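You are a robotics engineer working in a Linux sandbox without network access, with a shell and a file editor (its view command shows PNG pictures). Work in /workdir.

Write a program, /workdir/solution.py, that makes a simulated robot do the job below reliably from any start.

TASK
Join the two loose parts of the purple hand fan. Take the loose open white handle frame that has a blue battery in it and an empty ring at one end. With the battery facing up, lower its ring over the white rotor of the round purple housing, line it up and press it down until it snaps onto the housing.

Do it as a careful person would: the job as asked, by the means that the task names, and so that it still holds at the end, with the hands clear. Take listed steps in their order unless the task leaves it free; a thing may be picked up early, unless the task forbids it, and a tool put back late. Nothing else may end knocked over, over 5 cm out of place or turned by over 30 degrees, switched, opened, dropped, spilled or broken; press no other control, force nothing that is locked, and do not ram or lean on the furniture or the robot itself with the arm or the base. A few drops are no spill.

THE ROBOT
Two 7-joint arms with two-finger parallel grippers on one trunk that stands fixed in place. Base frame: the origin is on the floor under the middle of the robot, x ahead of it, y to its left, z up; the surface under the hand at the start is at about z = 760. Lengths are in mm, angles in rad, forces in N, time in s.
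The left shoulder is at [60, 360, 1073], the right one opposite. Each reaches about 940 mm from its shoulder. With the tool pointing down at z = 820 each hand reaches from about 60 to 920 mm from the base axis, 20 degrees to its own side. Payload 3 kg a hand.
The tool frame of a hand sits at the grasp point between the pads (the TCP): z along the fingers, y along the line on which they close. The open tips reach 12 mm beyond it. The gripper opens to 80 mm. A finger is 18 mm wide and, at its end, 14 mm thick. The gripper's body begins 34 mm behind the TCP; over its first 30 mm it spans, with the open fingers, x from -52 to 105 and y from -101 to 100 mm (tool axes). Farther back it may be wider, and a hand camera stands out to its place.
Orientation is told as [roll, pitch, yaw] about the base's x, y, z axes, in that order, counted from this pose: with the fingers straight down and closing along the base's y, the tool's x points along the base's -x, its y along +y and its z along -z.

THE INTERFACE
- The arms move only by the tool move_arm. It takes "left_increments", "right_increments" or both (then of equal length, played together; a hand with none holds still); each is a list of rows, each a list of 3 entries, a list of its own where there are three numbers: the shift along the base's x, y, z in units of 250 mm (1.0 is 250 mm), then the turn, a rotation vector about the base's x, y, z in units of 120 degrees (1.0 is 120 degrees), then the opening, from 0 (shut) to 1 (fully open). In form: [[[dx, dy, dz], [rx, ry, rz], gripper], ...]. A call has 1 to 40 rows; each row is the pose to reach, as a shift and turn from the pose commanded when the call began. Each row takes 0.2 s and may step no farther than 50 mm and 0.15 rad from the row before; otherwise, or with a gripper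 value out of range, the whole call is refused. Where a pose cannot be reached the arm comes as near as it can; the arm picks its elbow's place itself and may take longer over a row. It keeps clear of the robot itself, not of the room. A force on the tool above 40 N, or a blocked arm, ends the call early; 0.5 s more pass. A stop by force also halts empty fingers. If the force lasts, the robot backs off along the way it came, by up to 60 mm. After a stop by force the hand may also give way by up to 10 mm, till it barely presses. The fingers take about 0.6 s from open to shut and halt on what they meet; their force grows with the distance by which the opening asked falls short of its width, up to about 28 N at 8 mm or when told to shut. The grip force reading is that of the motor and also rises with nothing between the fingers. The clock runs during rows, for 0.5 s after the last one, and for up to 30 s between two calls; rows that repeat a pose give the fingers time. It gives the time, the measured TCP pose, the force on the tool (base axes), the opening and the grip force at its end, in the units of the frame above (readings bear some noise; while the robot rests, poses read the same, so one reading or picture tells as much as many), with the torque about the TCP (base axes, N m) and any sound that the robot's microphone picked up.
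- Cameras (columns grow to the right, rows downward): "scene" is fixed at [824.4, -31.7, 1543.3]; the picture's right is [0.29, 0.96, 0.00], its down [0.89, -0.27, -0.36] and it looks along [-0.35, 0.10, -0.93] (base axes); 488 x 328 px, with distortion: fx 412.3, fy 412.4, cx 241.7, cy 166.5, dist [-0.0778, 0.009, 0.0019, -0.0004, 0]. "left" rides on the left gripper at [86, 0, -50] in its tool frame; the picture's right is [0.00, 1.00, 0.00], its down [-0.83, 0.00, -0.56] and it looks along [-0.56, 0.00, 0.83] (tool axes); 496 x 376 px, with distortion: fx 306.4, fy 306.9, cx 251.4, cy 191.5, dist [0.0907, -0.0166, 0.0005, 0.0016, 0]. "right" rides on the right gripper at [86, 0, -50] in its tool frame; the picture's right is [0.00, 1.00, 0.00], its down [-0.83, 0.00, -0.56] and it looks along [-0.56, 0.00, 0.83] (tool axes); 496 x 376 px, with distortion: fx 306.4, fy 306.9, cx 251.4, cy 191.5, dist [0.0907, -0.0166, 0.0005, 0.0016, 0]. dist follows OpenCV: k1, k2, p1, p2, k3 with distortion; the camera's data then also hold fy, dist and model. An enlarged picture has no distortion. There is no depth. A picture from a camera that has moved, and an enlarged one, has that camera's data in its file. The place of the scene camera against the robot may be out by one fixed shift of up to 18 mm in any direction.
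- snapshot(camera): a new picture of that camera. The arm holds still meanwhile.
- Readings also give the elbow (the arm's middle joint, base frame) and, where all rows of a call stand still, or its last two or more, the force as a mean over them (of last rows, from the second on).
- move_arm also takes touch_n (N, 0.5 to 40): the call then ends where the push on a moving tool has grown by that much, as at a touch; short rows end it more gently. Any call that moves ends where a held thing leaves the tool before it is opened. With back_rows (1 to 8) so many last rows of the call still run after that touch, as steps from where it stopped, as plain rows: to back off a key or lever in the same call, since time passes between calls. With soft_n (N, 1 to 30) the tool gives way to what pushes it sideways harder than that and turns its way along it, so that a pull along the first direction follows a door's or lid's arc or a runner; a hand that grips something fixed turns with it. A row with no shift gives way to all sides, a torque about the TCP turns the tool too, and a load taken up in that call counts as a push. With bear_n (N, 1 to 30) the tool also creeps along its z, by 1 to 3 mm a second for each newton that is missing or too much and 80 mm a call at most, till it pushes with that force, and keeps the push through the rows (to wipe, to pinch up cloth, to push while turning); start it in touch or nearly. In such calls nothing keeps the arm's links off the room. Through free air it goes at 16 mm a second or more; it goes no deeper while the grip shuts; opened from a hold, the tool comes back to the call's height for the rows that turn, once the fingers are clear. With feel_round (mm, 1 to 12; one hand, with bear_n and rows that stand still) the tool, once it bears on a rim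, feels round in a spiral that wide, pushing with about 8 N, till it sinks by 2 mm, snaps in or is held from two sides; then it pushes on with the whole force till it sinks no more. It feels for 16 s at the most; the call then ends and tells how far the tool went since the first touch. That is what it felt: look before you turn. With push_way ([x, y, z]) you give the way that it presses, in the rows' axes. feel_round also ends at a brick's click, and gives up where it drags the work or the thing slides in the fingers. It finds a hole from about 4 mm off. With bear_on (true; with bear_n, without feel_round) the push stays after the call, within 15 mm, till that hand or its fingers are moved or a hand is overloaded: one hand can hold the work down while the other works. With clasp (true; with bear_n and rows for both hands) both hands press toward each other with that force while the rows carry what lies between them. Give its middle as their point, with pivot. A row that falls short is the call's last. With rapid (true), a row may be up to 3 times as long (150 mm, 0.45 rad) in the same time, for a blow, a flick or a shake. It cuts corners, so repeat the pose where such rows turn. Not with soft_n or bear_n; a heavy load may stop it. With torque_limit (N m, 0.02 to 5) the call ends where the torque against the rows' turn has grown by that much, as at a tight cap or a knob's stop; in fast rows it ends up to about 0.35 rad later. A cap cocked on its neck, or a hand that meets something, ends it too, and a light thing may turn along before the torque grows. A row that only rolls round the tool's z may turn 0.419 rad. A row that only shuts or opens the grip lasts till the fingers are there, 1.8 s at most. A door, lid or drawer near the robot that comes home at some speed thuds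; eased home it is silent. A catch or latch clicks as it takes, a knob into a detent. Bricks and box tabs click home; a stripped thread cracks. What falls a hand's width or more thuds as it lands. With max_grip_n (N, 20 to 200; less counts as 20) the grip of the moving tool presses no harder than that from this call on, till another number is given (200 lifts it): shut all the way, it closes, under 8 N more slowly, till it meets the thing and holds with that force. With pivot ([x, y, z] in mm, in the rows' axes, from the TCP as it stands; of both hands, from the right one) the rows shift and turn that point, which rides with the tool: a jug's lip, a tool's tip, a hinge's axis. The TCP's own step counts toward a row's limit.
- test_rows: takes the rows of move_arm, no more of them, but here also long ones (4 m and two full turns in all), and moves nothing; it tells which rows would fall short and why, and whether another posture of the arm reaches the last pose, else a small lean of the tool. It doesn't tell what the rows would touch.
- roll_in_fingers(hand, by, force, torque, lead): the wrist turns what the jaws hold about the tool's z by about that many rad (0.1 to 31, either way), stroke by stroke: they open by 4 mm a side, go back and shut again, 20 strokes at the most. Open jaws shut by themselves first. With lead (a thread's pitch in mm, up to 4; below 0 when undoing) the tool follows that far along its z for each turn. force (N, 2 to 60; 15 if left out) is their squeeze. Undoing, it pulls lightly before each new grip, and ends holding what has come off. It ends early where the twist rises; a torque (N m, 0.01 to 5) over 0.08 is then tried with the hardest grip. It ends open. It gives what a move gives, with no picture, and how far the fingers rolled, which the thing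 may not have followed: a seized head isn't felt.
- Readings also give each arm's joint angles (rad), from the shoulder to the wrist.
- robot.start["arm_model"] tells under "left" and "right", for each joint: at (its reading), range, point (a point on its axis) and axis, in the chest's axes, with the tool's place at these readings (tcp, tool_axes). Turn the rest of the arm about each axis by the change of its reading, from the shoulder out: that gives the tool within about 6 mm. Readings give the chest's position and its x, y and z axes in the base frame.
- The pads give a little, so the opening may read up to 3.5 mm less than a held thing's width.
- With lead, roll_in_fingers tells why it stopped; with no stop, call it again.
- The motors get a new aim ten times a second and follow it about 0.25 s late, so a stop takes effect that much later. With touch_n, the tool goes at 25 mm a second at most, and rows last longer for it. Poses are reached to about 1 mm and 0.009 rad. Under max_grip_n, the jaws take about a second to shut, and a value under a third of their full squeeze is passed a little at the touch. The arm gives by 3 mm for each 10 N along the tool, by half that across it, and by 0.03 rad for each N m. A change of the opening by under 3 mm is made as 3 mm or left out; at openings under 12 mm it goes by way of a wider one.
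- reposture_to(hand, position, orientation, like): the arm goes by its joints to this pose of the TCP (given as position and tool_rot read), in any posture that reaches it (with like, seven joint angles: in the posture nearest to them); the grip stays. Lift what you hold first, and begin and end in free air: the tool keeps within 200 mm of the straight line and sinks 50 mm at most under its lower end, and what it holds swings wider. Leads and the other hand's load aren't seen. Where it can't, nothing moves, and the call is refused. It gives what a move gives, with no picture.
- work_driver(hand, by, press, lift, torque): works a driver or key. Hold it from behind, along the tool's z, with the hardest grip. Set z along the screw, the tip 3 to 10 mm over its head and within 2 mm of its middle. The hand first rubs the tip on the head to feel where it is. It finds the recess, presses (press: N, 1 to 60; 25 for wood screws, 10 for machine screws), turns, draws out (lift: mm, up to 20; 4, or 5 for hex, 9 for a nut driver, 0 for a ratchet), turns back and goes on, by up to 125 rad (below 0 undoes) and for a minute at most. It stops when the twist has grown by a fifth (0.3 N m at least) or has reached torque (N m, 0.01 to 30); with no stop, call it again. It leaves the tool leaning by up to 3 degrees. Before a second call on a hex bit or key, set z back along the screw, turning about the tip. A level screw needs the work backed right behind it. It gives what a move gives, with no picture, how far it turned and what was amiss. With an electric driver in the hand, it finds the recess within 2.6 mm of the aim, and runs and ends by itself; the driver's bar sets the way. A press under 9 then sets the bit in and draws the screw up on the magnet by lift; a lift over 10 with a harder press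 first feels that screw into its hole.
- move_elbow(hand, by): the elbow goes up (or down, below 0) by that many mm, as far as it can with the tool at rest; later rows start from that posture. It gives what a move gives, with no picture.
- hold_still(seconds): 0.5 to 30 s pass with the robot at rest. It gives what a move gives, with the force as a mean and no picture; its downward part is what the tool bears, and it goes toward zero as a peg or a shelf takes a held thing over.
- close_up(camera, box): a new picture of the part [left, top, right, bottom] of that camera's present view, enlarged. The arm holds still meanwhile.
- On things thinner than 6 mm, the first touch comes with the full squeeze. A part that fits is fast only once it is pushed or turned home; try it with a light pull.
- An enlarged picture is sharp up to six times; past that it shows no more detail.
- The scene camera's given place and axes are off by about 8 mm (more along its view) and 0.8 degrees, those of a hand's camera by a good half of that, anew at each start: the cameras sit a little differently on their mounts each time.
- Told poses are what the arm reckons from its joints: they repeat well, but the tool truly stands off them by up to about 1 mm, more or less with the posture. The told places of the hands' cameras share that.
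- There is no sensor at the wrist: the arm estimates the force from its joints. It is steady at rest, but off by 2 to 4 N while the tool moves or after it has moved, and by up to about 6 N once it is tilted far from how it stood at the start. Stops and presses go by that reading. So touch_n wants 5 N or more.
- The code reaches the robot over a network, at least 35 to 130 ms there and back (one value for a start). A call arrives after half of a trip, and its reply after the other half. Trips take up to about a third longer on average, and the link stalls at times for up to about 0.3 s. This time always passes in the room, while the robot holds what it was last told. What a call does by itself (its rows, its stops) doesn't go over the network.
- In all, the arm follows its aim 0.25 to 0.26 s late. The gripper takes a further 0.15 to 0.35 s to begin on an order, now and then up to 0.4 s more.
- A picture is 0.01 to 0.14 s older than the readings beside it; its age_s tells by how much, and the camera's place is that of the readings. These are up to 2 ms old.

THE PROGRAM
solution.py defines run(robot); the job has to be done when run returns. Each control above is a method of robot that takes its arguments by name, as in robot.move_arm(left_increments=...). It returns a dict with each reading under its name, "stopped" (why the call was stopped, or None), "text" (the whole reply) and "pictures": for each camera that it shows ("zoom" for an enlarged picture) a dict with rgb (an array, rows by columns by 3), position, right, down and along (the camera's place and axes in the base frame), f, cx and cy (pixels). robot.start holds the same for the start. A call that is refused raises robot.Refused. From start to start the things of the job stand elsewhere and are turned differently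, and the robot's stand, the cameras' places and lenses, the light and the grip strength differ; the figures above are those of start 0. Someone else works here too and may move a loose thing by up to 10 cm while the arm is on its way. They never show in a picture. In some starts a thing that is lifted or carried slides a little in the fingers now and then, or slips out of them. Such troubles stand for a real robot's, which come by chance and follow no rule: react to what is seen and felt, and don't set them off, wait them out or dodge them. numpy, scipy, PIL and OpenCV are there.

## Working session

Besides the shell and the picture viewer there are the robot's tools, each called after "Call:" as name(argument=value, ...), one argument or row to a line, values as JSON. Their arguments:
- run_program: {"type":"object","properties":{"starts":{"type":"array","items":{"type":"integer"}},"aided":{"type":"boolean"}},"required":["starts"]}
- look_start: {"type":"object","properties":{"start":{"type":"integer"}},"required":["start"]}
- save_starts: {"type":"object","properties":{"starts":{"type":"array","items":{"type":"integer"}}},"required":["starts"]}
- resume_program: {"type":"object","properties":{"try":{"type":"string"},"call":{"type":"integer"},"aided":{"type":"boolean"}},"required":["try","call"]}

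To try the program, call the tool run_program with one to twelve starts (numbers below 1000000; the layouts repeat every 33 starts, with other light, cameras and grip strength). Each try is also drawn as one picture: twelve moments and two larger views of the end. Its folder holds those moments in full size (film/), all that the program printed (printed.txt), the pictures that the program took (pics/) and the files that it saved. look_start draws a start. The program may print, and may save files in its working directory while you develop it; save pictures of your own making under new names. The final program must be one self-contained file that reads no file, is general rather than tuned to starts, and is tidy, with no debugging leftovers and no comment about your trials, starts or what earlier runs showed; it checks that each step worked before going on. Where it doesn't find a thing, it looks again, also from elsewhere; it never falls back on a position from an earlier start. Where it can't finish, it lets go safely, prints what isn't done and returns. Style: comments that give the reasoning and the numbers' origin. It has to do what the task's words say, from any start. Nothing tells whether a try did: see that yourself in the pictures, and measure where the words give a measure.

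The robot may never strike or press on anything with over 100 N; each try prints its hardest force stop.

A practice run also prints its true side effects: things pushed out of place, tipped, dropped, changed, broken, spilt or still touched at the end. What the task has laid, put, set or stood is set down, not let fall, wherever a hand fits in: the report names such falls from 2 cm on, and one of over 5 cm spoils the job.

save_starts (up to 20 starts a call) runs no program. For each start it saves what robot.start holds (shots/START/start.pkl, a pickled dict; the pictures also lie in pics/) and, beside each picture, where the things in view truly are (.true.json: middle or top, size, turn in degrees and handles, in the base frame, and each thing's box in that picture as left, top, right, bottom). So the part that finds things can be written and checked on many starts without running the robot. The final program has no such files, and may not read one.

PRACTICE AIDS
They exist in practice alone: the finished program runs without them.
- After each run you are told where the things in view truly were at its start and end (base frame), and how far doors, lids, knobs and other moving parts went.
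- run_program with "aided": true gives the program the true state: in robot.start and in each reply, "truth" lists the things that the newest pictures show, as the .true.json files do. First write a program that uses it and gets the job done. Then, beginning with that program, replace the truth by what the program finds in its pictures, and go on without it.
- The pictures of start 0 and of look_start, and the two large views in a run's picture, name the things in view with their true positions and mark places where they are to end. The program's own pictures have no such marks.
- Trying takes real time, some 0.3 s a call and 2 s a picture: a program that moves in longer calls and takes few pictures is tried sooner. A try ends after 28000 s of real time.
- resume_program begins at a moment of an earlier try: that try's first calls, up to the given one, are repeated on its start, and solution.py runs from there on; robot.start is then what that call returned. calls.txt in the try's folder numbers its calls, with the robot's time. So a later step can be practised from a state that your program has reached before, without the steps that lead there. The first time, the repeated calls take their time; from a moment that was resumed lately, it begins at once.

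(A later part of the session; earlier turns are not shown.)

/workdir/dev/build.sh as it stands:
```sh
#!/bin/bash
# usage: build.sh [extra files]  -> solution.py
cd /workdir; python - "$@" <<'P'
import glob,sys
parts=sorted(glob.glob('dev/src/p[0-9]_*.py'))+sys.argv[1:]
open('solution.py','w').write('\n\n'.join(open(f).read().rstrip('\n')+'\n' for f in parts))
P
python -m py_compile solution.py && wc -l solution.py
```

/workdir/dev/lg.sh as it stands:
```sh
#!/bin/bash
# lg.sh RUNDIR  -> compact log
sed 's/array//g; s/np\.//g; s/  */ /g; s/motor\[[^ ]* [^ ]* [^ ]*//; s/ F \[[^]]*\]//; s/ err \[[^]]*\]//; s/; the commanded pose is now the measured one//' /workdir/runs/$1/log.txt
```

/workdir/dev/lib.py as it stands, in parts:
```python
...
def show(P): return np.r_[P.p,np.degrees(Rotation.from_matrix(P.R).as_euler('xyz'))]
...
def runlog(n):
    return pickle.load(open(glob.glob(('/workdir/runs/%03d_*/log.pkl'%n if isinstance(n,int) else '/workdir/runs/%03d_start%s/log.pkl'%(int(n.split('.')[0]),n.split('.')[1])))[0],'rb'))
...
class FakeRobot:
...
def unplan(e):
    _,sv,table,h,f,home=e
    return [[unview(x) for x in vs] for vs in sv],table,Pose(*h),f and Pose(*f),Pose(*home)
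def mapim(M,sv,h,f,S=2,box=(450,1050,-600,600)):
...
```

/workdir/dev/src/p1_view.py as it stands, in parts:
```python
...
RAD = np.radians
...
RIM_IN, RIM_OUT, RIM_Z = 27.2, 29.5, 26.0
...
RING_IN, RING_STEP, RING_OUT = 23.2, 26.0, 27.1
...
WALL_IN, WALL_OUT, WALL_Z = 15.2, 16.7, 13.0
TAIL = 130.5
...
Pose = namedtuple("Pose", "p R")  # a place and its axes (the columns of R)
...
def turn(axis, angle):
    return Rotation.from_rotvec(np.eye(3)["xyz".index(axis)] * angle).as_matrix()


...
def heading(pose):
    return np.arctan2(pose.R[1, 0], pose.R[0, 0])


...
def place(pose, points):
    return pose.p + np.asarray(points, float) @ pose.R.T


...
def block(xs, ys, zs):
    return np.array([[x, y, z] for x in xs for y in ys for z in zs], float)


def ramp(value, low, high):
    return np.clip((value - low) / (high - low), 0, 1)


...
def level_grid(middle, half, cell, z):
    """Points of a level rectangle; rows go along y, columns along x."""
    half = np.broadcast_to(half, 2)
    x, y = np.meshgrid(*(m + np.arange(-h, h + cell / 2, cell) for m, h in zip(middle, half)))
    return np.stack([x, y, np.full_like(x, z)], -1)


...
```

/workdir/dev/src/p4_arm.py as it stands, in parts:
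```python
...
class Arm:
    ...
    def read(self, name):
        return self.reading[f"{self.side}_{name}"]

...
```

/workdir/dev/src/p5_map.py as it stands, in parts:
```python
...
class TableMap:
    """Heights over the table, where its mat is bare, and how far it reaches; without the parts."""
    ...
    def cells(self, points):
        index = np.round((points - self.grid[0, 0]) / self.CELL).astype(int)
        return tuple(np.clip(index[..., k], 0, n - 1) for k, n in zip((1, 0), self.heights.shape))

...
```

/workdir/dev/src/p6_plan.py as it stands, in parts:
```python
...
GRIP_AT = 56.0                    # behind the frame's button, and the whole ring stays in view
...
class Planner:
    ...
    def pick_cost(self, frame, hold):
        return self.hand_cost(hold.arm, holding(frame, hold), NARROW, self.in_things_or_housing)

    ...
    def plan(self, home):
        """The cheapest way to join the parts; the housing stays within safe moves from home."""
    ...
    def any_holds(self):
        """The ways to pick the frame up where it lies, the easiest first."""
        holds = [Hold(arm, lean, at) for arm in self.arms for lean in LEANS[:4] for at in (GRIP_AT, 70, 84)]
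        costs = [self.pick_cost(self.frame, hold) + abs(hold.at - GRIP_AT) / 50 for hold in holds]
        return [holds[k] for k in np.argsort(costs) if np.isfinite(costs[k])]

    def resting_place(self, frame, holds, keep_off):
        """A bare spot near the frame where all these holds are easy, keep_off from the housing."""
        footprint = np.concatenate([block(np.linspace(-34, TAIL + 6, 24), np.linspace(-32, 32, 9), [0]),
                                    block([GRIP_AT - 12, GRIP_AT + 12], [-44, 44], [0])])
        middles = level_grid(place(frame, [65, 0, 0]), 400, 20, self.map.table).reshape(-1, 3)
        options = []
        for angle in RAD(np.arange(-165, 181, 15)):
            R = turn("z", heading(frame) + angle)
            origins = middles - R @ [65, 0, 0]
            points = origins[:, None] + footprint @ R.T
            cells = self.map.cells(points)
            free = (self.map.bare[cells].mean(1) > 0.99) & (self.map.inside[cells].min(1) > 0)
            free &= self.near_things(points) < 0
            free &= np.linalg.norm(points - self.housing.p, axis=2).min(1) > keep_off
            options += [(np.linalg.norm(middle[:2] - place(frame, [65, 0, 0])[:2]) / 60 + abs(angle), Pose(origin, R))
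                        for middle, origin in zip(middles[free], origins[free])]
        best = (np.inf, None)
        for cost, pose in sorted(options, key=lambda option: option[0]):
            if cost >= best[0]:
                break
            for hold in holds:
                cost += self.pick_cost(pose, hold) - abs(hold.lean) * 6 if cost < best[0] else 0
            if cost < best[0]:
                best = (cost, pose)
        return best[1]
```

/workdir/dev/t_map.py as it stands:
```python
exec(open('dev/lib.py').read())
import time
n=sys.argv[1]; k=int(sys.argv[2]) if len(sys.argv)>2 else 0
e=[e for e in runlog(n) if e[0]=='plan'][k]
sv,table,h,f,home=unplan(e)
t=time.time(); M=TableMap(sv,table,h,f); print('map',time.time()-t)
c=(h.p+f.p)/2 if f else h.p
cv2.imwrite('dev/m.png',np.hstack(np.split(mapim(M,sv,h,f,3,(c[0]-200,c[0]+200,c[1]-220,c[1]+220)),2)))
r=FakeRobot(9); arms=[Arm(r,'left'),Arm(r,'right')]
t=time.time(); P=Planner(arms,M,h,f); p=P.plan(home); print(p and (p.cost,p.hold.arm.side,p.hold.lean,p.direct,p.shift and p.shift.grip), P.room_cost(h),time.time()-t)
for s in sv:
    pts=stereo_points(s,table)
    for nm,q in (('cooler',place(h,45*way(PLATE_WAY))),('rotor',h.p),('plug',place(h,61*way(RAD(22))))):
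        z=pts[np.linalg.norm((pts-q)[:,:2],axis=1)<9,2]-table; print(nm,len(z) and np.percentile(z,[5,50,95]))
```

```bash
cd /workdir; dev/build.sh dev/x_debug.py; python dev/t_map.py 22.5; dev/lg.sh 022_start5 | tail -30
```

```text
1432 solution.py
map 4.645756483078003
(np.float64(12.0), 'right', np.float64(0.0), np.False_, None) 0 1.047132968902588
cooler [3.83 6.13 7.49]
rotor [42.47 44.18 46.01]
plug [8.52 8.91 9.27]
cooler [3.56 7.88 9.72]
rotor [42.24 45.39 48.59]
plug [ 6.99  9.01 10.24]
look_round t None cpu 0
survey t None cpu 1
 move l 11 [ 576.66 548.12 1030. ] [20. 0.] gap 80.0 q3 -0.269 q7 -0.016 
 move r 9 [ 718.49 -208.49 1070.38] [-45. 34.14] gap 80.0 q3 0.068 q7 0.901  handl[828.0, -22.0, 771.0]/-135.0/0
 move r 3 [ 686.65 -259.34 1070.38] [-45. 34.14] gap 80.0 q3 0.042 q7 0.794  handl[828.0, -22.0, 771.0]/-135.0/0
 move r 3 [ 667.63 -176.65 1070.38] [-45. 34.14] gap 80.0 q3 0.084 q7 0.892  handl[828.0, -22.0, 771.0]/-135.0/0
inspect_housing t 9.6 cpu 1
 move r 8 [ 722.49 -200.49 861.36] [-45. 34.14] gap 80.0 q3 0.068 q7 0.757  handl[828.0, -22.0, 771.0]/-135.0/0
 fit_housing guess [ 692. -170. 760. 0. 0. 0.] -> (([ 691.91, -169.33, 764.65, -0. , 0. , -57.76]), 1.0, 196)
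 move r 17 [ 699.38 -165.74 872.4 ] [30. 10.] gap 80.0 q3 0.108 q7 -0.155  handl[828.0, -22.0, 771.0]/-135.0/0
 fit_housing guess [ 691.91 -169.33 764.65 -0. 0. -57.76] -> (([ 688.59, -169.41, 764.29, -0.02, 0.01, -57.6 ]), 0.96, 188)
 learn [ 690.44 -170.4 761.23 0. 0. -57.69] L [0. 0. 0. 0. 0. 0.] R [-1.66 -0.25 3.17 0.01 -0.04 0. ] table 761.23
survey t 17.1 cpu 3
 move r 20 [ 783.58 -17.21 1064.49] [145.71 29.27] gap 80.0 q3 0.267 q7 -1.773  handl[828.0, -22.0, 771.0]/-135.0/0
 move r 2 [ 786.7 -11.71 1071.61] [150. 34.14] gap 80.0 q3 0.248 q7 -1.777  handl[828.0, -22.0, 771.0]/-135.0/0
 move r 3 [ 766.77 -68.31 1071.61] [150. 34.14] gap 80.0 q3 0.248 q7 -1.752  handl[828.0, -22.0, 771.0]/-135.0/0
 move r 3 [ 730.1 8.21 1071.61] [150. 34.14] gap 80.0 q3 0.267 q7 -1.662  handl[828.0, -22.0, 771.0]/-135.0/0
survey t 26.0 cpu 3
survey t 26.0 cpu 3
 PLAN (12.0, 'right', 0, False_, None) room 0
pass_frame_on t 26.0 cpu 13
 REST None
 REST None
 REST None
end t 26.0 cpu 21
```

View /workdir/dev/m.png

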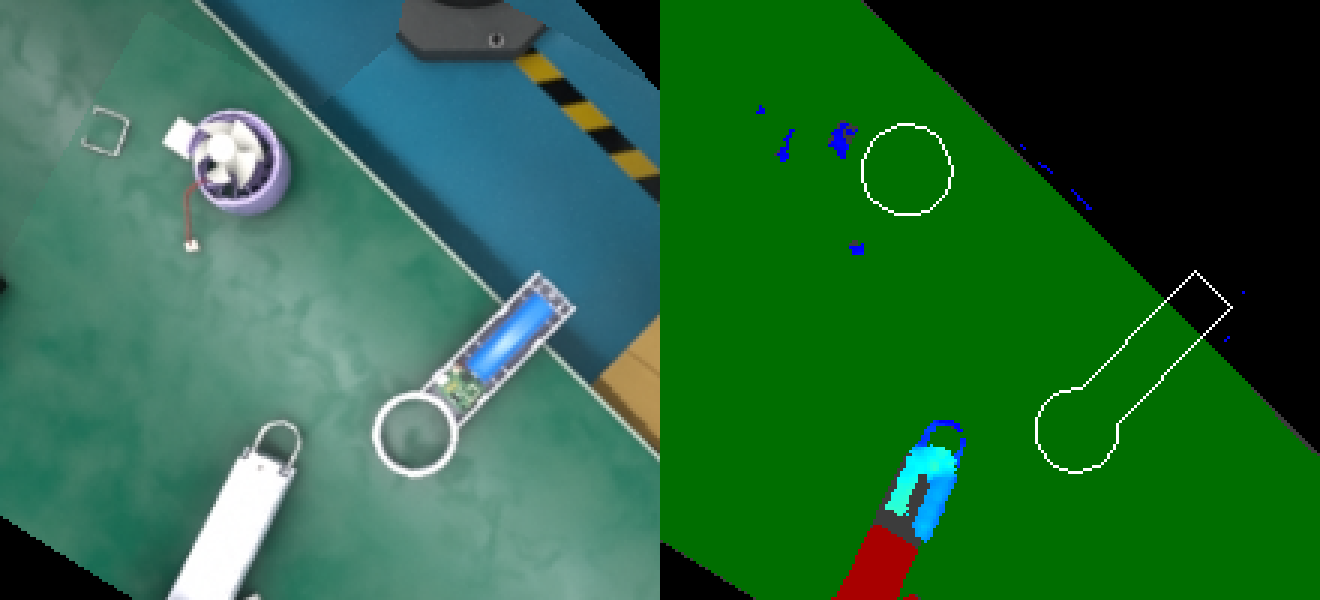

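```bash
cd /workdir; cat > dev/t_rest.py <<'E'
exec(open('dev/lib.py').read())
import time
n=sys.argv[1]; k=int(sys.argv[2]) if len(sys.argv)>2 else 0
e=[e for e in runlog(n) if e[0]=='plan'][k]
sv,table,h,f,home=unplan(e)
M=TableMap(sv,table,h,f)
r=FakeRobot(9); arms=[Arm(r,'left'),Arm(r,'right')]
P=Planner(arms,M,h,f); p=P.plan(home)
print(show(f),show(h))
hs=P.any_holds()
for x in hs: print(x.arm.side,np.degrees(x.lean),x.at,P.pick_cost(f,x))
for x in hs[:3]:
    t=time.time(); s=P.resting_place(f,[x,p.hold],RIM_OUT+15); print(s and show(s),time.time()-t)
print(P.resting_place(f,[hs[0]],RIM_OUT+15), P.resting_place(f,[p.hold],RIM_OUT+15))
cv2.imwrite('dev/m.png',np.hstack(np.split(mapim(M,sv,h,f,2,(400,1000,-450,350)),2)))
E
python dev/t_rest.py 22.5
```

```text
[864.03 -57.27 761.23   0.     0.   136.  ] [ 690.44 -170.4   761.23    0.      0.    -57.69]
left 14.0 84 2.642865386252179
left 20.0 84 2.679928828337071
left 20.0 70 3.4238777760884007
None 1.9415409564971924
None 1.784684658050537
None 1.7161955833435059
None Pose(p=array([ 810.75, -187.83,  761.23]), R=array([[-0.52, -0.86,  0.  ],
       [ 0.86, -0.52,  0.  ],
       [ 0.  ,  0.  ,  1.  ]]))
```

View /workdir/dev/m.png

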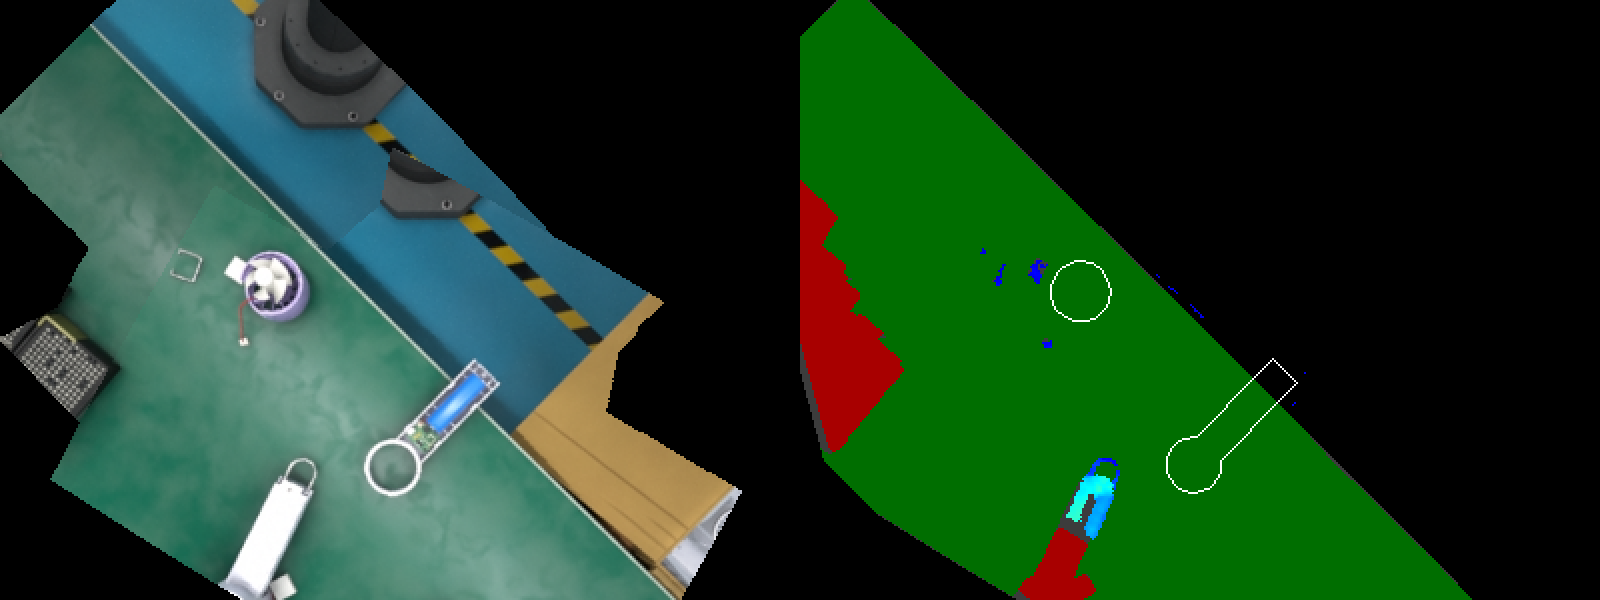

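```bash
cd /workdir; python - <<'E'
p='dev/src/p6_plan.py'; s=open(p).read()
old=s[s.index("        footprint = np.concatenate([block(np.linspace(-34"):s.index("        best = (np.inf, None)\n        for cost, pose in sorted(options")]
new='''        footprint = np.concatenate([block(np.linspace(-34, TAIL + 6, 24), np.linspace(-32, 32, 9), [0]),
                                    block([GRIP_AT - 12, GRIP_AT + 12], [-44, 44], [0])])
        # The frame balances at about 76 mm along it, so the last 25 mm may hang over the table's edge.
        support = block([-RING_OUT, TAIL - 25, TAIL + 10], [-WALL_OUT, WALL_OUT], [0])
        empty = self.map.bare | (self.map.inside < 6)
        middle_now = place(frame, [65, 0, 0])
        middles = level_grid(middle_now, 400, 15, self.map.table).reshape(-1, 3)
        options = []
        for angle in RAD(np.arange(-165, 181, 15)):
            R = turn("z", heading(frame) + angle)
            origins = middles - R @ [65, 0, 0]
            inside = self.map.inside[self.map.cells(origins[:, None] + support @ R.T)]
            origins, inside = (a[inside[:, :4].min(1) > 4] for a in (origins, inside))
            points = origins[:, None] + footprint @ R.T
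            free = (empty[self.map.cells(points)].mean(1) > 0.99) & (self.near_things(points) < 0)
            free &= np.linalg.norm(points - self.housing.p, axis=2).min(1) > keep_off
            costs = (np.linalg.norm((origins + R @ [65, 0, 0] - middle_now)[:, :2], axis=1) / 60 + abs(angle)
                     + 3 * (1 - ramp(inside.min(1), 0, 15)))
            options += [(cost, Pose(origin, R)) for cost, origin in zip(costs[free], origins[free])]
'''
s=s.replace(old,new); open(p,'w').write(s)
E
python dev/t_rest.py 22.5
```

```text
[864.03 -57.27 761.23   0.     0.   136.  ] [ 690.44 -170.4   761.23    0.      0.    -57.69]
left 14.0 84 2.642865386252179
left 20.0 84 2.679928828337071
left 20.0 70 3.4238777760884007
[ 795.19 -129.6   761.23    0.      0.    106.  ] 2.239103317260742
[ 795.19 -129.6   761.23    0.      0.    106.  ] 2.554145336151123
[ 795.19 -129.6   761.23    0.      0.    106.  ] 2.711702823638916
Pose(p=array([864.13, -68.63, 761.23]), R=array([[-0.87, -0.48,  0.  ],
       [ 0.48, -0.87,  0.  ],
       [ 0.  ,  0.  ,  1.  ]])) Pose(p=array([ 810.19, -174.6 ,  761.23]), R=array([[-0.28, -0.96,  0.  ],
       [ 0.96, -0.28,  0.  ],
       [ 0.  ,  0.  ,  1.  ]]))
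```

```bash
cd /workdir; dev/build.sh dev/x_debug.py
```

```text
1437 solution.py
```

Call:
run_program(
  starts=[2,3,4,5,7,8,10,11],
  aided=true,
)

```text
start 2: the program ran to its end; ended at 141 s after 71 calls; force stops 0; side effects: none; picture: runs/023_start2/film.png
truly, at the start (base frame, mm): motor housing middle [595.0, -324.0, 773.0], turned 68.0 degrees; driver lever middle [448.0, -514.0, 802.0], turned to -0.0 degrees (shut 0.0, open 7.0); fan rotor middle [595.0, -324.0, 793.0], turned to 0.0 degrees (shut 0.0, open 360.0); electric screwdriver middle [440.0, -510.0, 778.0], turned -116.0 degrees; cooling plate middle [602.0, -370.0, 762.0], turned 2.0 degrees; battery cell middle [768.0, 38.0, 772.0], turned -135.0 degrees; driver bit middle [539.0, -559.0, 778.0], turned to 0.0 degrees (shut 0.0, open 360.0); motor lead middle [635.0, -332.0, 775.0]; handle frame middle [793.0, 14.0, 771.0], turned -135.0 degrees; screw tray middle [670.0, -408.0, 773.0], turned -129.0 degrees; motor plug middle [656.0, -322.0, 763.0], turned 56.0 degrees; square hanging loop middle [629.0, -226.0, 761.0], turned 159.0 degrees; screw tray middle [745.0, -360.0, 773.0], turned -131.0 degrees; hand fan middle [338.0, -649.0, 776.0], turned -131.0 degrees; round hanging loop middle [835.0, -112.0, 769.0], turned -115.0 degrees; air speed tester middle [492.0, -786.0, 778.0], turned -135.0 degrees
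truly, at the end (base frame, mm): motor housing middle [574.0, -324.0, 776.0], turned 119.0 degrees; fan rotor middle [576.0, -323.0, 796.0], turned to -0.7 degrees (shut 0.0, open 360.0); fan button middle [599.0, -291.0, 780.0], slid to -0.0 (shut 0.0, open 1.0); handle frame middle [620.0, -299.0, 781.0], turned 119.0 degrees; motor lead middle [609.0, -307.0, 770.0]; battery cell middle [650.0, -282.0, 778.0], turned 119.0 degrees; motor plug middle [631.0, -296.0, 764.0], turned 63.0 degrees; small screw middle [651.0, -358.0, 780.0], turned -51.0 degrees; cooling plate lead middle [599.0, -343.0, 767.0]; small screw middle [658.0, -357.0, 780.0], turned -120.0 degrees; small screw middle [655.0, -362.0, 780.0], turned -67.0 degrees; small screw middle [651.0, -366.0, 780.0], turned -64.0 degrees; small screw middle [662.0, -361.0, 780.0], turned -119.0 degrees; small screw middle [658.0, -365.0, 780.0], turned -83.0 degrees; small screw middle [655.0, -369.0, 780.0], turned -134.0 degrees; small screw middle [666.0, -364.0, 780.0], turned -81.0 degrees
truly, parts that move: driver lever turns from 0 (shut) to 7 (open) degrees: -0 at the start, -0 to -0 on the way, -0 at the end; fan rotor turns from 0 (shut) to 360 (open) degrees: 0 at the start, -0.7 to 0 on the way, -0.7 at the end; driver bit turns from 0 (shut) to 360 (open) degrees: 0 at the start, 0 to 0 on the way, 0 at the end; long carton flap turns from 0 (shut) to 180 (open) degrees: 215.6 at the start, 215.6 to 215.6 on the way, 215.6 at the end; direction slide slides from 0 (shut) to 6 (open) mm: 0 at the start, 0 to 0 on the way, 0 at the end; fan button slides from 0 (shut) to 1 (open) mm: -0 at the start, -0 to -0 on the way, -0 at the end
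The frame is snapped onto the housing.

start 3: the program ran to its end; ended at 117 s after 51 calls; force stops 0; side effects: none; picture: runs/023_start3/film.png
truly, at the start (base frame, mm): motor housing middle [780.0, -91.0, 773.0], turned 135.0 degrees; square hanging loop middle [664.0, -262.0, 761.0], turned 159.0 degrees; small screw middle [550.0, -450.0, 761.0], turned 16.0 degrees; small screw middle [557.0, -473.0, 761.0], turned 36.0 degrees; small screw middle [541.0, -480.0, 761.0], turned -159.0 degrees; small screw middle [565.0, -477.0, 761.0], turned -109.0 degrees; small screw middle [560.0, -479.0, 761.0], turned -123.0 degrees; small screw middle [553.0, -486.0, 761.0], turned -118.0 degrees; small screw middle [566.0, -487.0, 761.0], turned 71.0 degrees; small screw middle [559.0, -488.0, 761.0], turned 50.0 degrees; small screw middle [571.0, -487.0, 761.0], turned 28.0 degrees; small screw middle [540.0, -494.0, 761.0], turned 36.0 degrees; small screw middle [562.0, -494.0, 761.0], turned -23.0 degrees; small screw middle [573.0, -494.0, 761.0], turned 142.0 degrees; small screw middle [553.0, -497.0, 761.0], turned 115.0 degrees; small screw middle [579.0, -493.0, 761.0], turned -67.0 degrees
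truly, at the end (base frame, mm): motor housing middle [781.0, -91.0, 776.0], turned 135.0 degrees; fan rotor middle [783.0, -89.0, 796.0], turned to 0.7 degrees (shut 0.0, open 360.0); fan button middle [796.0, -52.0, 780.0], slid to -0.0 (shut 0.0, open 1.0); motor lead middle [802.0, -60.0, 770.0]; motor plug middle [802.0, -36.0, 764.0], turned 113.0 degrees; handle frame middle [818.0, -54.0, 781.0], turned 134.0 degrees; battery cell middle [843.0, -30.0, 777.0], turned 134.0 degrees; cooling plate lead middle [810.0, -101.0, 767.0]; cooling plate middle [822.0, -104.0, 762.0], turned 74.0 degrees; round hanging loop middle [871.0, -147.0, 769.0], turned -115.0 degrees; handle frame middle [950.0, -185.0, 781.0], turned -115.0 degrees; rear shell middle [950.0, -185.0, 793.0], turned -115.0 degrees; square hanging loop middle [664.0, -262.0, 761.0], turned 159.0 degrees; cooling plate middle [984.0, -170.0, 762.0], turned -153.0 degrees; fan rotor middle [995.0, -206.0, 796.0], turned to -0.0 degrees (shut 0.0, open 360.0); hand fan middle [997.0, -207.0, 776.0], turned -115.0 degrees
truly, parts that move: fan rotor turns from 0 (shut) to 360 (open) degrees: 0 at the start, 0 to 0 on the way, -0 at the end; fan rotor turns from 0 (shut) to 360 (open) degrees: -0 at the start, -0 to -0 on the way, -0 at the end; fan button slides from 0 (shut) to 1 (open) mm: -0 at the start, -0 to -0 on the way, -0 at the end; fan rotor turns from 0 (shut) to 360 (open) degrees: 0 at the start, 0 to 0 on the way, 0 at the end; long carton flap turns from 0 (shut) to 180 (open) degrees: 215.6 at the start, 215.6 to 215.6 on the way, 215.6 at the end; outer carton flap turns from 0 (shut) to 180 (open) degrees: 213.6 at the start, 213.6 to 213.6 on the way, 213.6 at the end; fan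 rotor turns from 0 (shut) to 360 (open) degrees: 0 at the start, 0 to 0.6 on the way, 0.6 at the end; fan rotor turns from 0 (shut) to 360 (open) degrees: 0.7 at the start, 0.7 to 0.7 on the way, 0.7 at the end
The frame is snapped onto the housing.

start 4: the program ran to its end; ended at 235 s after 138 calls; force stops 0; side effects: none; picture: runs/023_start4/film.png
truly, at the start (base frame, mm): motor housing middle [735.0, -70.0, 773.0], turned -91.0 degrees; square hanging loop middle [629.0, -226.0, 761.0], turned 159.0 degrees; small screw middle [515.0, -414.0, 761.0], turned 16.0 degrees; screw tray middle [670.0, -408.0, 773.0], turned -129.0 degrees; small screw middle [521.0, -438.0, 761.0], turned 36.0 degrees; small screw middle [529.0, -442.0, 761.0], turned -109.0 degrees; small screw middle [525.0, -444.0, 761.0], turned -123.0 degrees; small screw middle [536.0, -452.0, 761.0], turned 28.0 degrees; small screw middle [530.0, -451.0, 761.0], turned 71.0 degrees; small screw middle [505.0, -445.0, 761.0], turned -159.0 degrees; small screw middle [523.0, -453.0, 761.0], turned 50.0 degrees; small screw middle [552.0, -456.0, 761.0], turned -94.0 degrees; small screw middle [518.0, -451.0, 761.0], turned -118.0 degrees; small screw middle [544.0, -457.0, 761.0], turned -67.0 degrees; small screw middle [537.0, -458.0, 761.0], turned 142.0 degrees; small screw middle [527.0, -458.0, 761.0], turned -23.0 degrees
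truly, at the end (base frame, mm): motor housing middle [739.0, -56.0, 778.0], turned -76.0 degrees; driver bit middle [539.0, -559.0, 778.0], turned to 0.0 degrees (shut 0.0, open 360.0); small screw middle [556.0, -489.0, 761.0], turned -149.0 degrees; small screw middle [556.0, -482.0, 761.0], turned 141.0 degrees; small screw middle [562.0, -472.0, 761.0], turned -124.0 degrees; small screw middle [554.0, -468.0, 761.0], turned 91.0 degrees; small screw middle [545.0, -469.0, 761.0], turned 81.0 degrees; small screw middle [538.0, -464.0, 761.0], turned -6.0 degrees; small screw middle [552.0, -456.0, 761.0], turned -94.0 degrees; small screw middle [544.0, -457.0, 761.0], turned -67.0 degrees; electric screwdriver middle [440.0, -510.0, 778.0], turned -116.0 degrees; screw tray middle [670.0, -408.0, 773.0], turned -129.0 degrees; air speed tester middle [492.0, -786.0, 778.0], turned -135.0 degrees; vane wheel middle [560.0, -800.0, 783.0], turned to 0.0 degrees (shut 0.0, open 360.0); screw tray middle [745.0, -360.0, 773.0], turned -131.0 degrees; square hanging loop middle [629.0, -226.0, 761.0], turned 159.0 degrees
truly, parts that move: fan rotor turns from 0 (shut) to 360 (open) degrees: 0 at the start, 0 to 0 on the way, 0 at the end; fan button slides from 0 (shut) to 1 (open) mm: -0 at the start, -0 to -0 on the way, -0 at the end; fan rotor turns from 0 (shut) to 360 (open) degrees: -0 at the start, -0 to -0 on the way, -0 at the end; long carton flap turns from 0 (shut) to 180 (open) degrees: 215.6 at the start, 215.6 to 215.6 on the way, 215.6 at the end; fan rotor turns from 0 (shut) to 360 (open) degrees: 0 at the start, 0 to 6.8 on the way, -0 at the end; fan rotor turns from 0 (shut) to 360 (open) degrees: -0 at the start, -0 to -0 on the way, -0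 at the end; fan rotor turns from 0 (shut) to 360 (open) degrees: 0.1 at the start, 0.1 to 0.1 on the way, 0.1 at the end; fan rotor turns from 0 (shut) to 360 (open) degrees: 0.3 at the start, 0.3 to 0.3 on the way, 0.3 at the end
Looking again: the housing has been moved.
Not done: the purple housing was not found.

start 5: the program ran to its end; ended at 171 s after 99 calls; force stops 0; side effects: none; picture: runs/023_start5/film.png
truly, at the start (base frame, mm): motor housing middle [690.0, -170.0, 773.0], turned 32.0 degrees; square hanging loop middle [664.0, -262.0, 761.0], turned 159.0 degrees; small screw middle [550.0, -450.0, 761.0], turned 16.0 degrees; fan rotor middle [690.0, -170.0, 793.0], turned to 0.0 degrees (shut 0.0, open 360.0); cooling plate middle [669.0, -210.0, 762.0], turned -34.0 degrees; small screw middle [557.0, -473.0, 761.0], turned 36.0 degrees; small screw middle [565.0, -477.0, 761.0], turned -109.0 degrees; small screw middle [560.0, -479.0, 761.0], turned -123.0 degrees; small screw middle [541.0, -480.0, 761.0], turned -159.0 degrees; small screw middle [566.0, -487.0, 761.0], turned 71.0 degrees; small screw middle [571.0, -487.0, 761.0], turned 28.0 degrees; motor lead middle [718.0, -200.0, 775.0]; screw tray middle [705.0, -443.0, 773.0], turned -129.0 degrees; small screw middle [559.0, -488.0, 761.0], turned 50.0 degrees; small screw middle [553.0, -486.0, 761.0], turned -118.0 degrees; small screw middle [588.0, -492.0, 761.0], turned -94.0 degrees
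truly, at the end (base frame, mm): motor housing middle [691.0, -170.0, 776.0], turned 33.0 degrees; fan rotor middle [692.0, -172.0, 796.0], turned to 0.0 degrees (shut 0.0, open 360.0); fan button middle [726.0, -192.0, 780.0], slid to -0.0 (shut 0.0, open 1.0); handle frame middle [719.0, -214.0, 781.0], turned 33.0 degrees; motor lead middle [715.0, -197.0, 770.0]; battery cell middle [738.0, -243.0, 777.0], turned 34.0 degrees; motor plug middle [739.0, -203.0, 764.0], turned 10.0 degrees; cooling plate middle [669.0, -208.0, 762.0], turned -30.0 degrees; square hanging loop middle [664.0, -262.0, 761.0], turned 159.0 degrees; round hanging loop middle [871.0, -147.0, 769.0], turned -115.0 degrees; screw tray middle [780.0, -396.0, 773.0], turned -131.0 degrees; handle frame middle [950.0, -185.0, 781.0], turned -115.0 degrees; rear shell middle [950.0, -185.0, 793.0], turned -115.0 degrees; fan rotor middle [995.0, -206.0, 796.0], turned to -0.0 degrees (shut 0.0, open 360.0); cooling plate middle [984.0, -170.0, 762.0], turned -153.0 degrees; hand fan middle [997.0, -207.0, 776.0], turned -115.0 degrees
truly, parts that move: fan rotor turns from 0 (shut) to 360 (open) degrees: 0 at the start, 0 to 0 on the way, 0 at the end; fan rotor turns from 0 (shut) to 360 (open) degrees: 0 at the start, 0 to 0 on the way, -0 at the end; fan button slides from 0 (shut) to 1 (open) mm: -0 at the start, -0 to -0 on the way, -0 at the end; fan rotor turns from 0 (shut) to 360 (open) degrees: -0 at the start, -0 to -0 on the way, -0 at the end; long carton flap turns from 0 (shut) to 180 (open) degrees: 215.6 at the start, 215.6 to 215.6 on the way, 215.6 at the end; outer carton flap turns from 0 (shut) to 180 (open) degrees: 213.6 at the start, 213.6 to 213.6 on the way, 213.6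 at the end; fan rotor turns from 0 (shut) to 360 (open) degrees: -0 at the start, -0 to 0.2 on the way, 0.2 at the end; fan rotor turns from 0 (shut) to 360 (open) degrees: 0.1 at the start, 0.1 to 0.1 on the way, 0.1 at the end
Looking again: the left arm was stopped: stopped in row 6 (left hand): the held thing left the tool; the commanded pose is now the measured one.
Looking again: the right arm was stopped: stopped in row 4 (right hand): the held thing left the tool; the commanded pose is now the measured one.
The frame is snapped onto the housing.

start 7: the program ran to its end; ended at 147 s after 63 calls; force stops 0; side effects: none; picture: runs/023_start7/film.png
truly, at the start (base frame, mm): motor housing middle [572.0, -194.0, 773.0], turned -41.0 degrees; fan rotor middle [572.0, -194.0, 793.0], turned to -0.0 degrees (shut 0.0, open 360.0); motor lead middle [551.0, -230.0, 775.0]; motor plug middle [554.0, -253.0, 763.0], turned -53.0 degrees; square hanging loop middle [629.0, -226.0, 761.0], turned 159.0 degrees; cooling plate lead middle [540.0, -189.0, 766.0]; screw tray middle [670.0, -408.0, 773.0], turned -129.0 degrees; small screw middle [515.0, -414.0, 761.0], turned 16.0 degrees; cooling plate middle [527.0, -186.0, 762.0], turned -107.0 degrees; small screw middle [521.0, -438.0, 761.0], turned 36.0 degrees; small screw middle [529.0, -442.0, 761.0], turned -109.0 degrees; small screw middle [525.0, -444.0, 761.0], turned -123.0 degrees; small screw middle [536.0, -452.0, 761.0], turned 28.0 degrees; small screw middle [530.0, -451.0, 761.0], turned 71.0 degrees; small screw middle [552.0, -456.0, 761.0], turned -94.0 degrees; small screw middle [544.0, -457.0, 761.0], turned -67.0 degrees
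truly, at the end (base frame, mm): motor housing middle [574.0, -194.0, 776.0], turned -41.0 degrees; fan rotor middle [572.0, -196.0, 796.0], turned to -0.0 degrees (shut 0.0, open 360.0); handle frame middle [540.0, -234.0, 781.0], turned -40.0 degrees; fan button middle [562.0, -235.0, 780.0], slid to -0.0 (shut 0.0, open 1.0); cooling plate lead middle [544.0, -186.0, 767.0]; cooling plate middle [531.0, -185.0, 762.0], turned -102.0 degrees; motor lead middle [554.0, -226.0, 770.0]; battery cell middle [517.0, -261.0, 777.0], turned -40.0 degrees; motor plug middle [555.0, -251.0, 764.0], turned -65.0 degrees; square hanging loop middle [629.0, -226.0, 761.0], turned 159.0 degrees; driver bit middle [539.0, -559.0, 778.0], turned to 0.0 degrees (shut 0.0, open 360.0); driver lever middle [448.0, -514.0, 802.0], turned to -0.0 degrees (shut 0.0, open 7.0); small screw middle [556.0, -489.0, 761.0], turned -149.0 degrees; small screw middle [556.0, -482.0, 761.0], turned 141.0 degrees; small screw middle [562.0, -472.0, 761.0], turned -124.0 degrees; small screw middle [554.0, -468.0, 761.0], turned 91.0 degrees
truly, parts that move: fan rotor turns from 0 (shut) to 360 (open) degrees: -0 at the start, -0 to 0.1 on the way, -0 at the end; fan button slides from 0 (shut) to 1 (open) mm: -0 at the start, -0 to -0 on the way, -0 at the end; driver lever turns from 0 (shut) to 7 (open) degrees: -0 at the start, -0 to -0 on the way, -0 at the end; direction slide slides from 0 (shut) to 6 (open) mm: 0 at the start, 0 to 0 on the way, 0 at the end; long carton flap turns from 0 (shut) to 180 (open) degrees: 215.6 at the start, 215.6 to 215.6 on the way, 215.6 at the end; driver bit turns from 0 (shut) to 360 (open) degrees: 0 at the start, 0 to 0 on the way, 0 at the end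; fan rotor turns from 0 (shut) to 360 (open) degrees: -0 at the start, -0 to -0 on the way, -0 at the end; fan rotor turns from 0 (shut) to 360 (open) degrees: -0 at the start, -0 to -0 on the way, -0 at the end
The frame is snapped onto the housing.

start 8: the program ran to its end; ended at 173 s after 87 calls; force stops 0; side effects: none; picture: runs/023_start8/film.png
truly, at the start (base frame, mm): motor housing middle [844.0, -276.0, 773.0], turned -110.0 degrees; rear shell middle [299.0, -615.0, 793.0], turned -131.0 degrees; fan rotor middle [336.0, -648.0, 796.0], turned to -0.0 degrees (shut 0.0, open 360.0); rear shell middle [226.0, -674.0, 793.0], turned -138.0 degrees; fan rotor middle [259.0, -711.0, 796.0], turned to -0.0 degrees (shut 0.0, open 360.0); fan button middle [298.0, -637.0, 780.0], slid to -0.0 (shut 0.0, open 1.0); hand fan middle [338.0, -649.0, 776.0], turned -131.0 degrees; hand fan middle [261.0, -713.0, 776.0], turned -138.0 degrees; handle frame middle [299.0, -615.0, 781.0], turned -131.0 degrees; handle frame middle [226.0, -674.0, 781.0], turned -138.0 degrees; open hand fan middle [190.0, -784.0, 776.0], turned -133.0 degrees; air speed tester middle [492.0, -786.0, 778.0], turned -135.0 degrees; handle frame middle [152.0, -748.0, 781.0], turned -133.0 degrees; driver lever middle [448.0, -514.0, 802.0], turned to -0.0 degrees (shut 0.0, open 7.0); direction slide middle [393.0, -487.0, 799.0], slid to 0.0 (shut 0.0, open 6.0); battery cell middle [126.0, -724.0, 777.0], turned -133.0 degrees
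truly, at the end (base frame, mm): motor housing middle [845.0, -276.0, 776.0], turned -110.0 degrees; fan rotor middle [842.0, -275.0, 796.0], turned to 0.4 degrees (shut 0.0, open 360.0); fan button middle [803.0, -279.0, 780.0], slid to -0.0 (shut 0.0, open 1.0); handle frame middle [795.0, -258.0, 781.0], turned -110.0 degrees; motor lead middle [808.0, -270.0, 770.0]; battery cell middle [763.0, -246.0, 777.0], turned -110.0 degrees; motor plug middle [785.0, -280.0, 764.0], turned -134.0 degrees; cooling plate lead middle [842.0, -245.0, 767.0]; cooling plate middle [838.0, -233.0, 762.0], turned -170.0 degrees; small screw middle [750.0, -322.0, 780.0], turned -110.0 degrees; small screw middle [746.0, -319.0, 780.0], turned -60.0 degrees; small screw middle [753.0, -326.0, 780.0], turned -116.0 degrees; small screw middle [742.0, -316.0, 780.0], turned -70.0 degrees; small screw middle [757.0, -329.0, 780.0], turned -77.0 degrees; small screw middle [738.0, -313.0, 780.0], turned -77.0 degrees; small screw middle [761.0, -332.0, 780.0], turned -63.0 degrees
truly, parts that move: fan rotor turns from 0 (shut) to 360 (open) degrees: -0 at the start, -0 to -0 on the way, -0 at the end; fan rotor turns from 0 (shut) to 360 (open) degrees: -0 at the start, -0 to -0 on the way, -0 at the end; fan button slides from 0 (shut) to 1 (open) mm: -0 at the start, -0 to -0 on the way, -0 at the end; driver lever turns from 0 (shut) to 7 (open) degrees: -0 at the start, -0 to -0 on the way, -0 at the end; direction slide slides from 0 (shut) to 6 (open) mm: 0 at the start, 0 to 0 on the way, 0 at the end; fan rotor turns from 0 (shut) to 360 (open) degrees: 0 at the start, 0 to 0 on the way, 0 at the end; fan rotor turns from 0 (shut) to 360 (open) degrees: -0 at the start,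 -0 to -0 on the way, -0 at the end; long carton flap turns from 0 (shut) to 180 (open) degrees: 215.6 at the start, 215.6 to 215.6 on the way, 215.6 at the end
Looking again: the right arm was stopped: stopped in row 4 (right hand): the held thing left the tool; the commanded pose is now the measured one.
The frame is snapped onto the housing.

start 10: the program ran to its end; ended at 104 s after 51 calls; force stops 0; side effects: none; picture: runs/023_start10/film.png
truly, at the start (base frame, mm): motor housing middle [650.0, -162.0, 773.0], turned -43.0 degrees; motor lead middle [627.0, -197.0, 775.0]; small screw middle [514.0, -414.0, 761.0], turned 16.0 degrees; motor plug middle [628.0, -220.0, 763.0], turned -57.0 degrees; square hanging loop middle [629.0, -226.0, 761.0], turned 159.0 degrees; fan rotor middle [650.0, -162.0, 793.0], turned to 0.0 degrees (shut 0.0, open 360.0); small screw middle [521.0, -438.0, 761.0], turned 36.0 degrees; battery cell middle [768.0, 38.0, 772.0], turned -135.0 degrees; small screw middle [505.0, -445.0, 761.0], turned -159.0 degrees; small screw middle [529.0, -442.0, 761.0], turned -109.0 degrees; small screw middle [525.0, -444.0, 761.0], turned -123.0 degrees; cooling plate middle [605.0, -152.0, 762.0], turned -109.0 degrees; small screw middle [518.0, -451.0, 761.0], turned -118.0 degrees; small screw middle [530.0, -451.0, 761.0], turned 71.0 degrees; small screw middle [523.0, -453.0, 761.0], turned 50.0 degrees; small screw middle [536.0, -452.0, 761.0], turned 28.0 degrees
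truly, at the end (base frame, mm): motor housing middle [650.0, -163.0, 776.0], turned -48.0 degrees; fan rotor middle [648.0, -164.0, 796.0], turned to 1.8 degrees (shut 0.0, open 360.0); fan button middle [631.0, -200.0, 780.0], slid to -0.0 (shut 0.0, open 1.0); handle frame middle [609.0, -195.0, 781.0], turned -52.0 degrees; cooling plate lead middle [622.0, -151.0, 766.0]; cooling plate middle [609.0, -150.0, 762.0], turned -102.0 degrees; motor lead middle [628.0, -193.0, 770.0]; battery cell middle [582.0, -216.0, 777.0], turned -52.0 degrees; motor plug middle [626.0, -218.0, 764.0], turned -76.0 degrees; square hanging loop middle [629.0, -226.0, 761.0], turned 159.0 degrees; small screw middle [658.0, -358.0, 780.0], turned -120.0 degrees; round hanging loop middle [835.0, -112.0, 769.0], turned -115.0 degrees; screw tray middle [745.0, -360.0, 773.0], turned -131.0 degrees; screw tray middle [670.0, -408.0, 773.0], turned -129.0 degrees; handle frame middle [914.0, -150.0, 781.0], turned -115.0 degrees; rear shell middle [914.0, -150.0, 793.0], turned -115.0 degrees
truly, parts that move: fan rotor turns from 0 (shut) to 360 (open) degrees: 0 at the start, 0 to 1.8 on the way, 1.8 at the end; fan rotor turns from 0 (shut) to 360 (open) degrees: 0 at the start, 0 to 0 on the way, 0 at the end; fan button slides from 0 (shut) to 1 (open) mm: -0 at the start, -0 to -0 on the way, -0 at the end; fan rotor turns from 0 (shut) to 360 (open) degrees: -0 at the start, -0 to -0 on the way, -0 at the end; long carton flap turns from 0 (shut) to 180 (open) degrees: 215.6 at the start, 215.6 to 215.6 on the way, 215.6 at the end; outer carton flap turns from 0 (shut) to 180 (open) degrees: 213.6 at the start, 213.6 to 213.6 on the way, 213.6 at the end; fan rotor turns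 from 0 (shut) to 360 (open) degrees: 0.3 at the start, 0.3 to 0.3 on the way, 0.3 at the end
The frame is snapped onto the housing.

start 11: the program ran to its end; ended at 280 s after 146 calls; force stops 1, the hardest at 40 N; side effects: none; picture: runs/023_start11/film.png
truly, at the start (base frame, mm): motor housing middle [646.0, -333.0, 773.0], turned 130.0 degrees; driver lever middle [484.0, -550.0, 802.0], turned to -0.0 degrees (shut 0.0, open 7.0); fan rotor middle [646.0, -333.0, 793.0], turned to 0.0 degrees (shut 0.0, open 360.0); electric screwdriver middle [475.0, -546.0, 778.0], turned -116.0 degrees; battery cell middle [803.0, 3.0, 772.0], turned -135.0 degrees; driver bit middle [574.0, -595.0, 778.0], turned to 0.0 degrees (shut 0.0, open 360.0); handle frame middle [828.0, -22.0, 771.0], turned -135.0 degrees; screw tray middle [705.0, -443.0, 773.0], turned -129.0 degrees; motor lead middle [672.0, -299.0, 778.0]; fan button middle [826.0, -44.0, 768.0], slid to -0.0 (shut 0.0, open 1.0); cooling plate middle [689.0, -348.0, 762.0], turned 64.0 degrees; motor plug middle [677.0, -284.0, 764.0], turned 102.0 degrees; square hanging loop middle [664.0, -262.0, 761.0], turned 159.0 degrees; screw tray middle [780.0, -396.0, 773.0], turned -131.0 degrees; rear shell middle [334.0, -650.0, 793.0], turned -131.0 degrees; round hanging loop middle [871.0, -147.0, 769.0], turned -115.0 degrees
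truly, at the end (base frame, mm): motor housing middle [622.0, -342.0, 776.0], turned 170.0 degrees; fan rotor middle [623.0, -340.0, 796.0], turned to -0.2 degrees (shut 0.0, open 360.0); fan button middle [612.0, -302.0, 780.0], slid to -0.0 (shut 0.0, open 1.0); handle frame middle [631.0, -291.0, 781.0], turned 170.0 degrees; motor lead middle [625.0, -303.0, 771.0]; battery cell middle [638.0, -257.0, 777.0], turned 170.0 degrees; cooling plate lead middle [651.0, -333.0, 767.0]; cooling plate middle [664.0, -337.0, 762.0], turned 71.0 degrees; square hanging loop middle [664.0, -262.0, 761.0], turned 159.0 degrees; small screw middle [686.0, -394.0, 780.0], turned -51.0 degrees; small screw middle [693.0, -393.0, 780.0], turned -120.0 degrees; small screw middle [690.0, -397.0, 780.0], turned -67.0 degrees; small screw middle [687.0, -401.0, 780.0], turned -64.0 degrees; small screw middle [697.0, -396.0, 780.0], turned -119.0 degrees; small screw middle [694.0, -400.0, 780.0], turned -83.0 degrees; small screw middle [691.0, -404.0, 780.0], turned -134.0 degrees
truly, parts that move: driver lever turns from 0 (shut) to 7 (open) degrees: -0 at the start, -0 to -0 on the way, -0 at the end; fan rotor turns from 0 (shut) to 360 (open) degrees: 0 at the start, -0.6 to 0 on the way, -0.2 at the end; driver bit turns from 0 (shut) to 360 (open) degrees: 0 at the start, 0 to 0 on the way, 0 at the end; fan button slides from 0 (shut) to 1 (open) mm: -0 at the start, -0 to -0 on the way, -0 at the end; fan rotor turns from 0 (shut) to 360 (open) degrees: 0 at the start, 0 to 0 on the way, 0 at the end; fan rotor turns from 0 (shut) to 360 (open) degrees: -0 at the start, -0 to -0 on the way, -0 at the end; direction slide slides from 0 (shut) to 6 (open) mm: 0 at the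 start, 0 to 0 on the way, 0 at the end; vane wheel turns from 0 (shut) to 360 (open) degrees: 0 at the start, 0 to 0 on the way, 0 at the end
Looking again: the right arm was stopped: stopped in row 5 (right hand): the held thing left the tool; the commanded pose is now the measured one.
Looking again: the fingers did not close on the frame.
Looking again: the right arm was stopped: stopped in row 6 (right hand): the held thing left the tool; the commanded pose is now the measured one.
The frame is snapped onto the housing.
```

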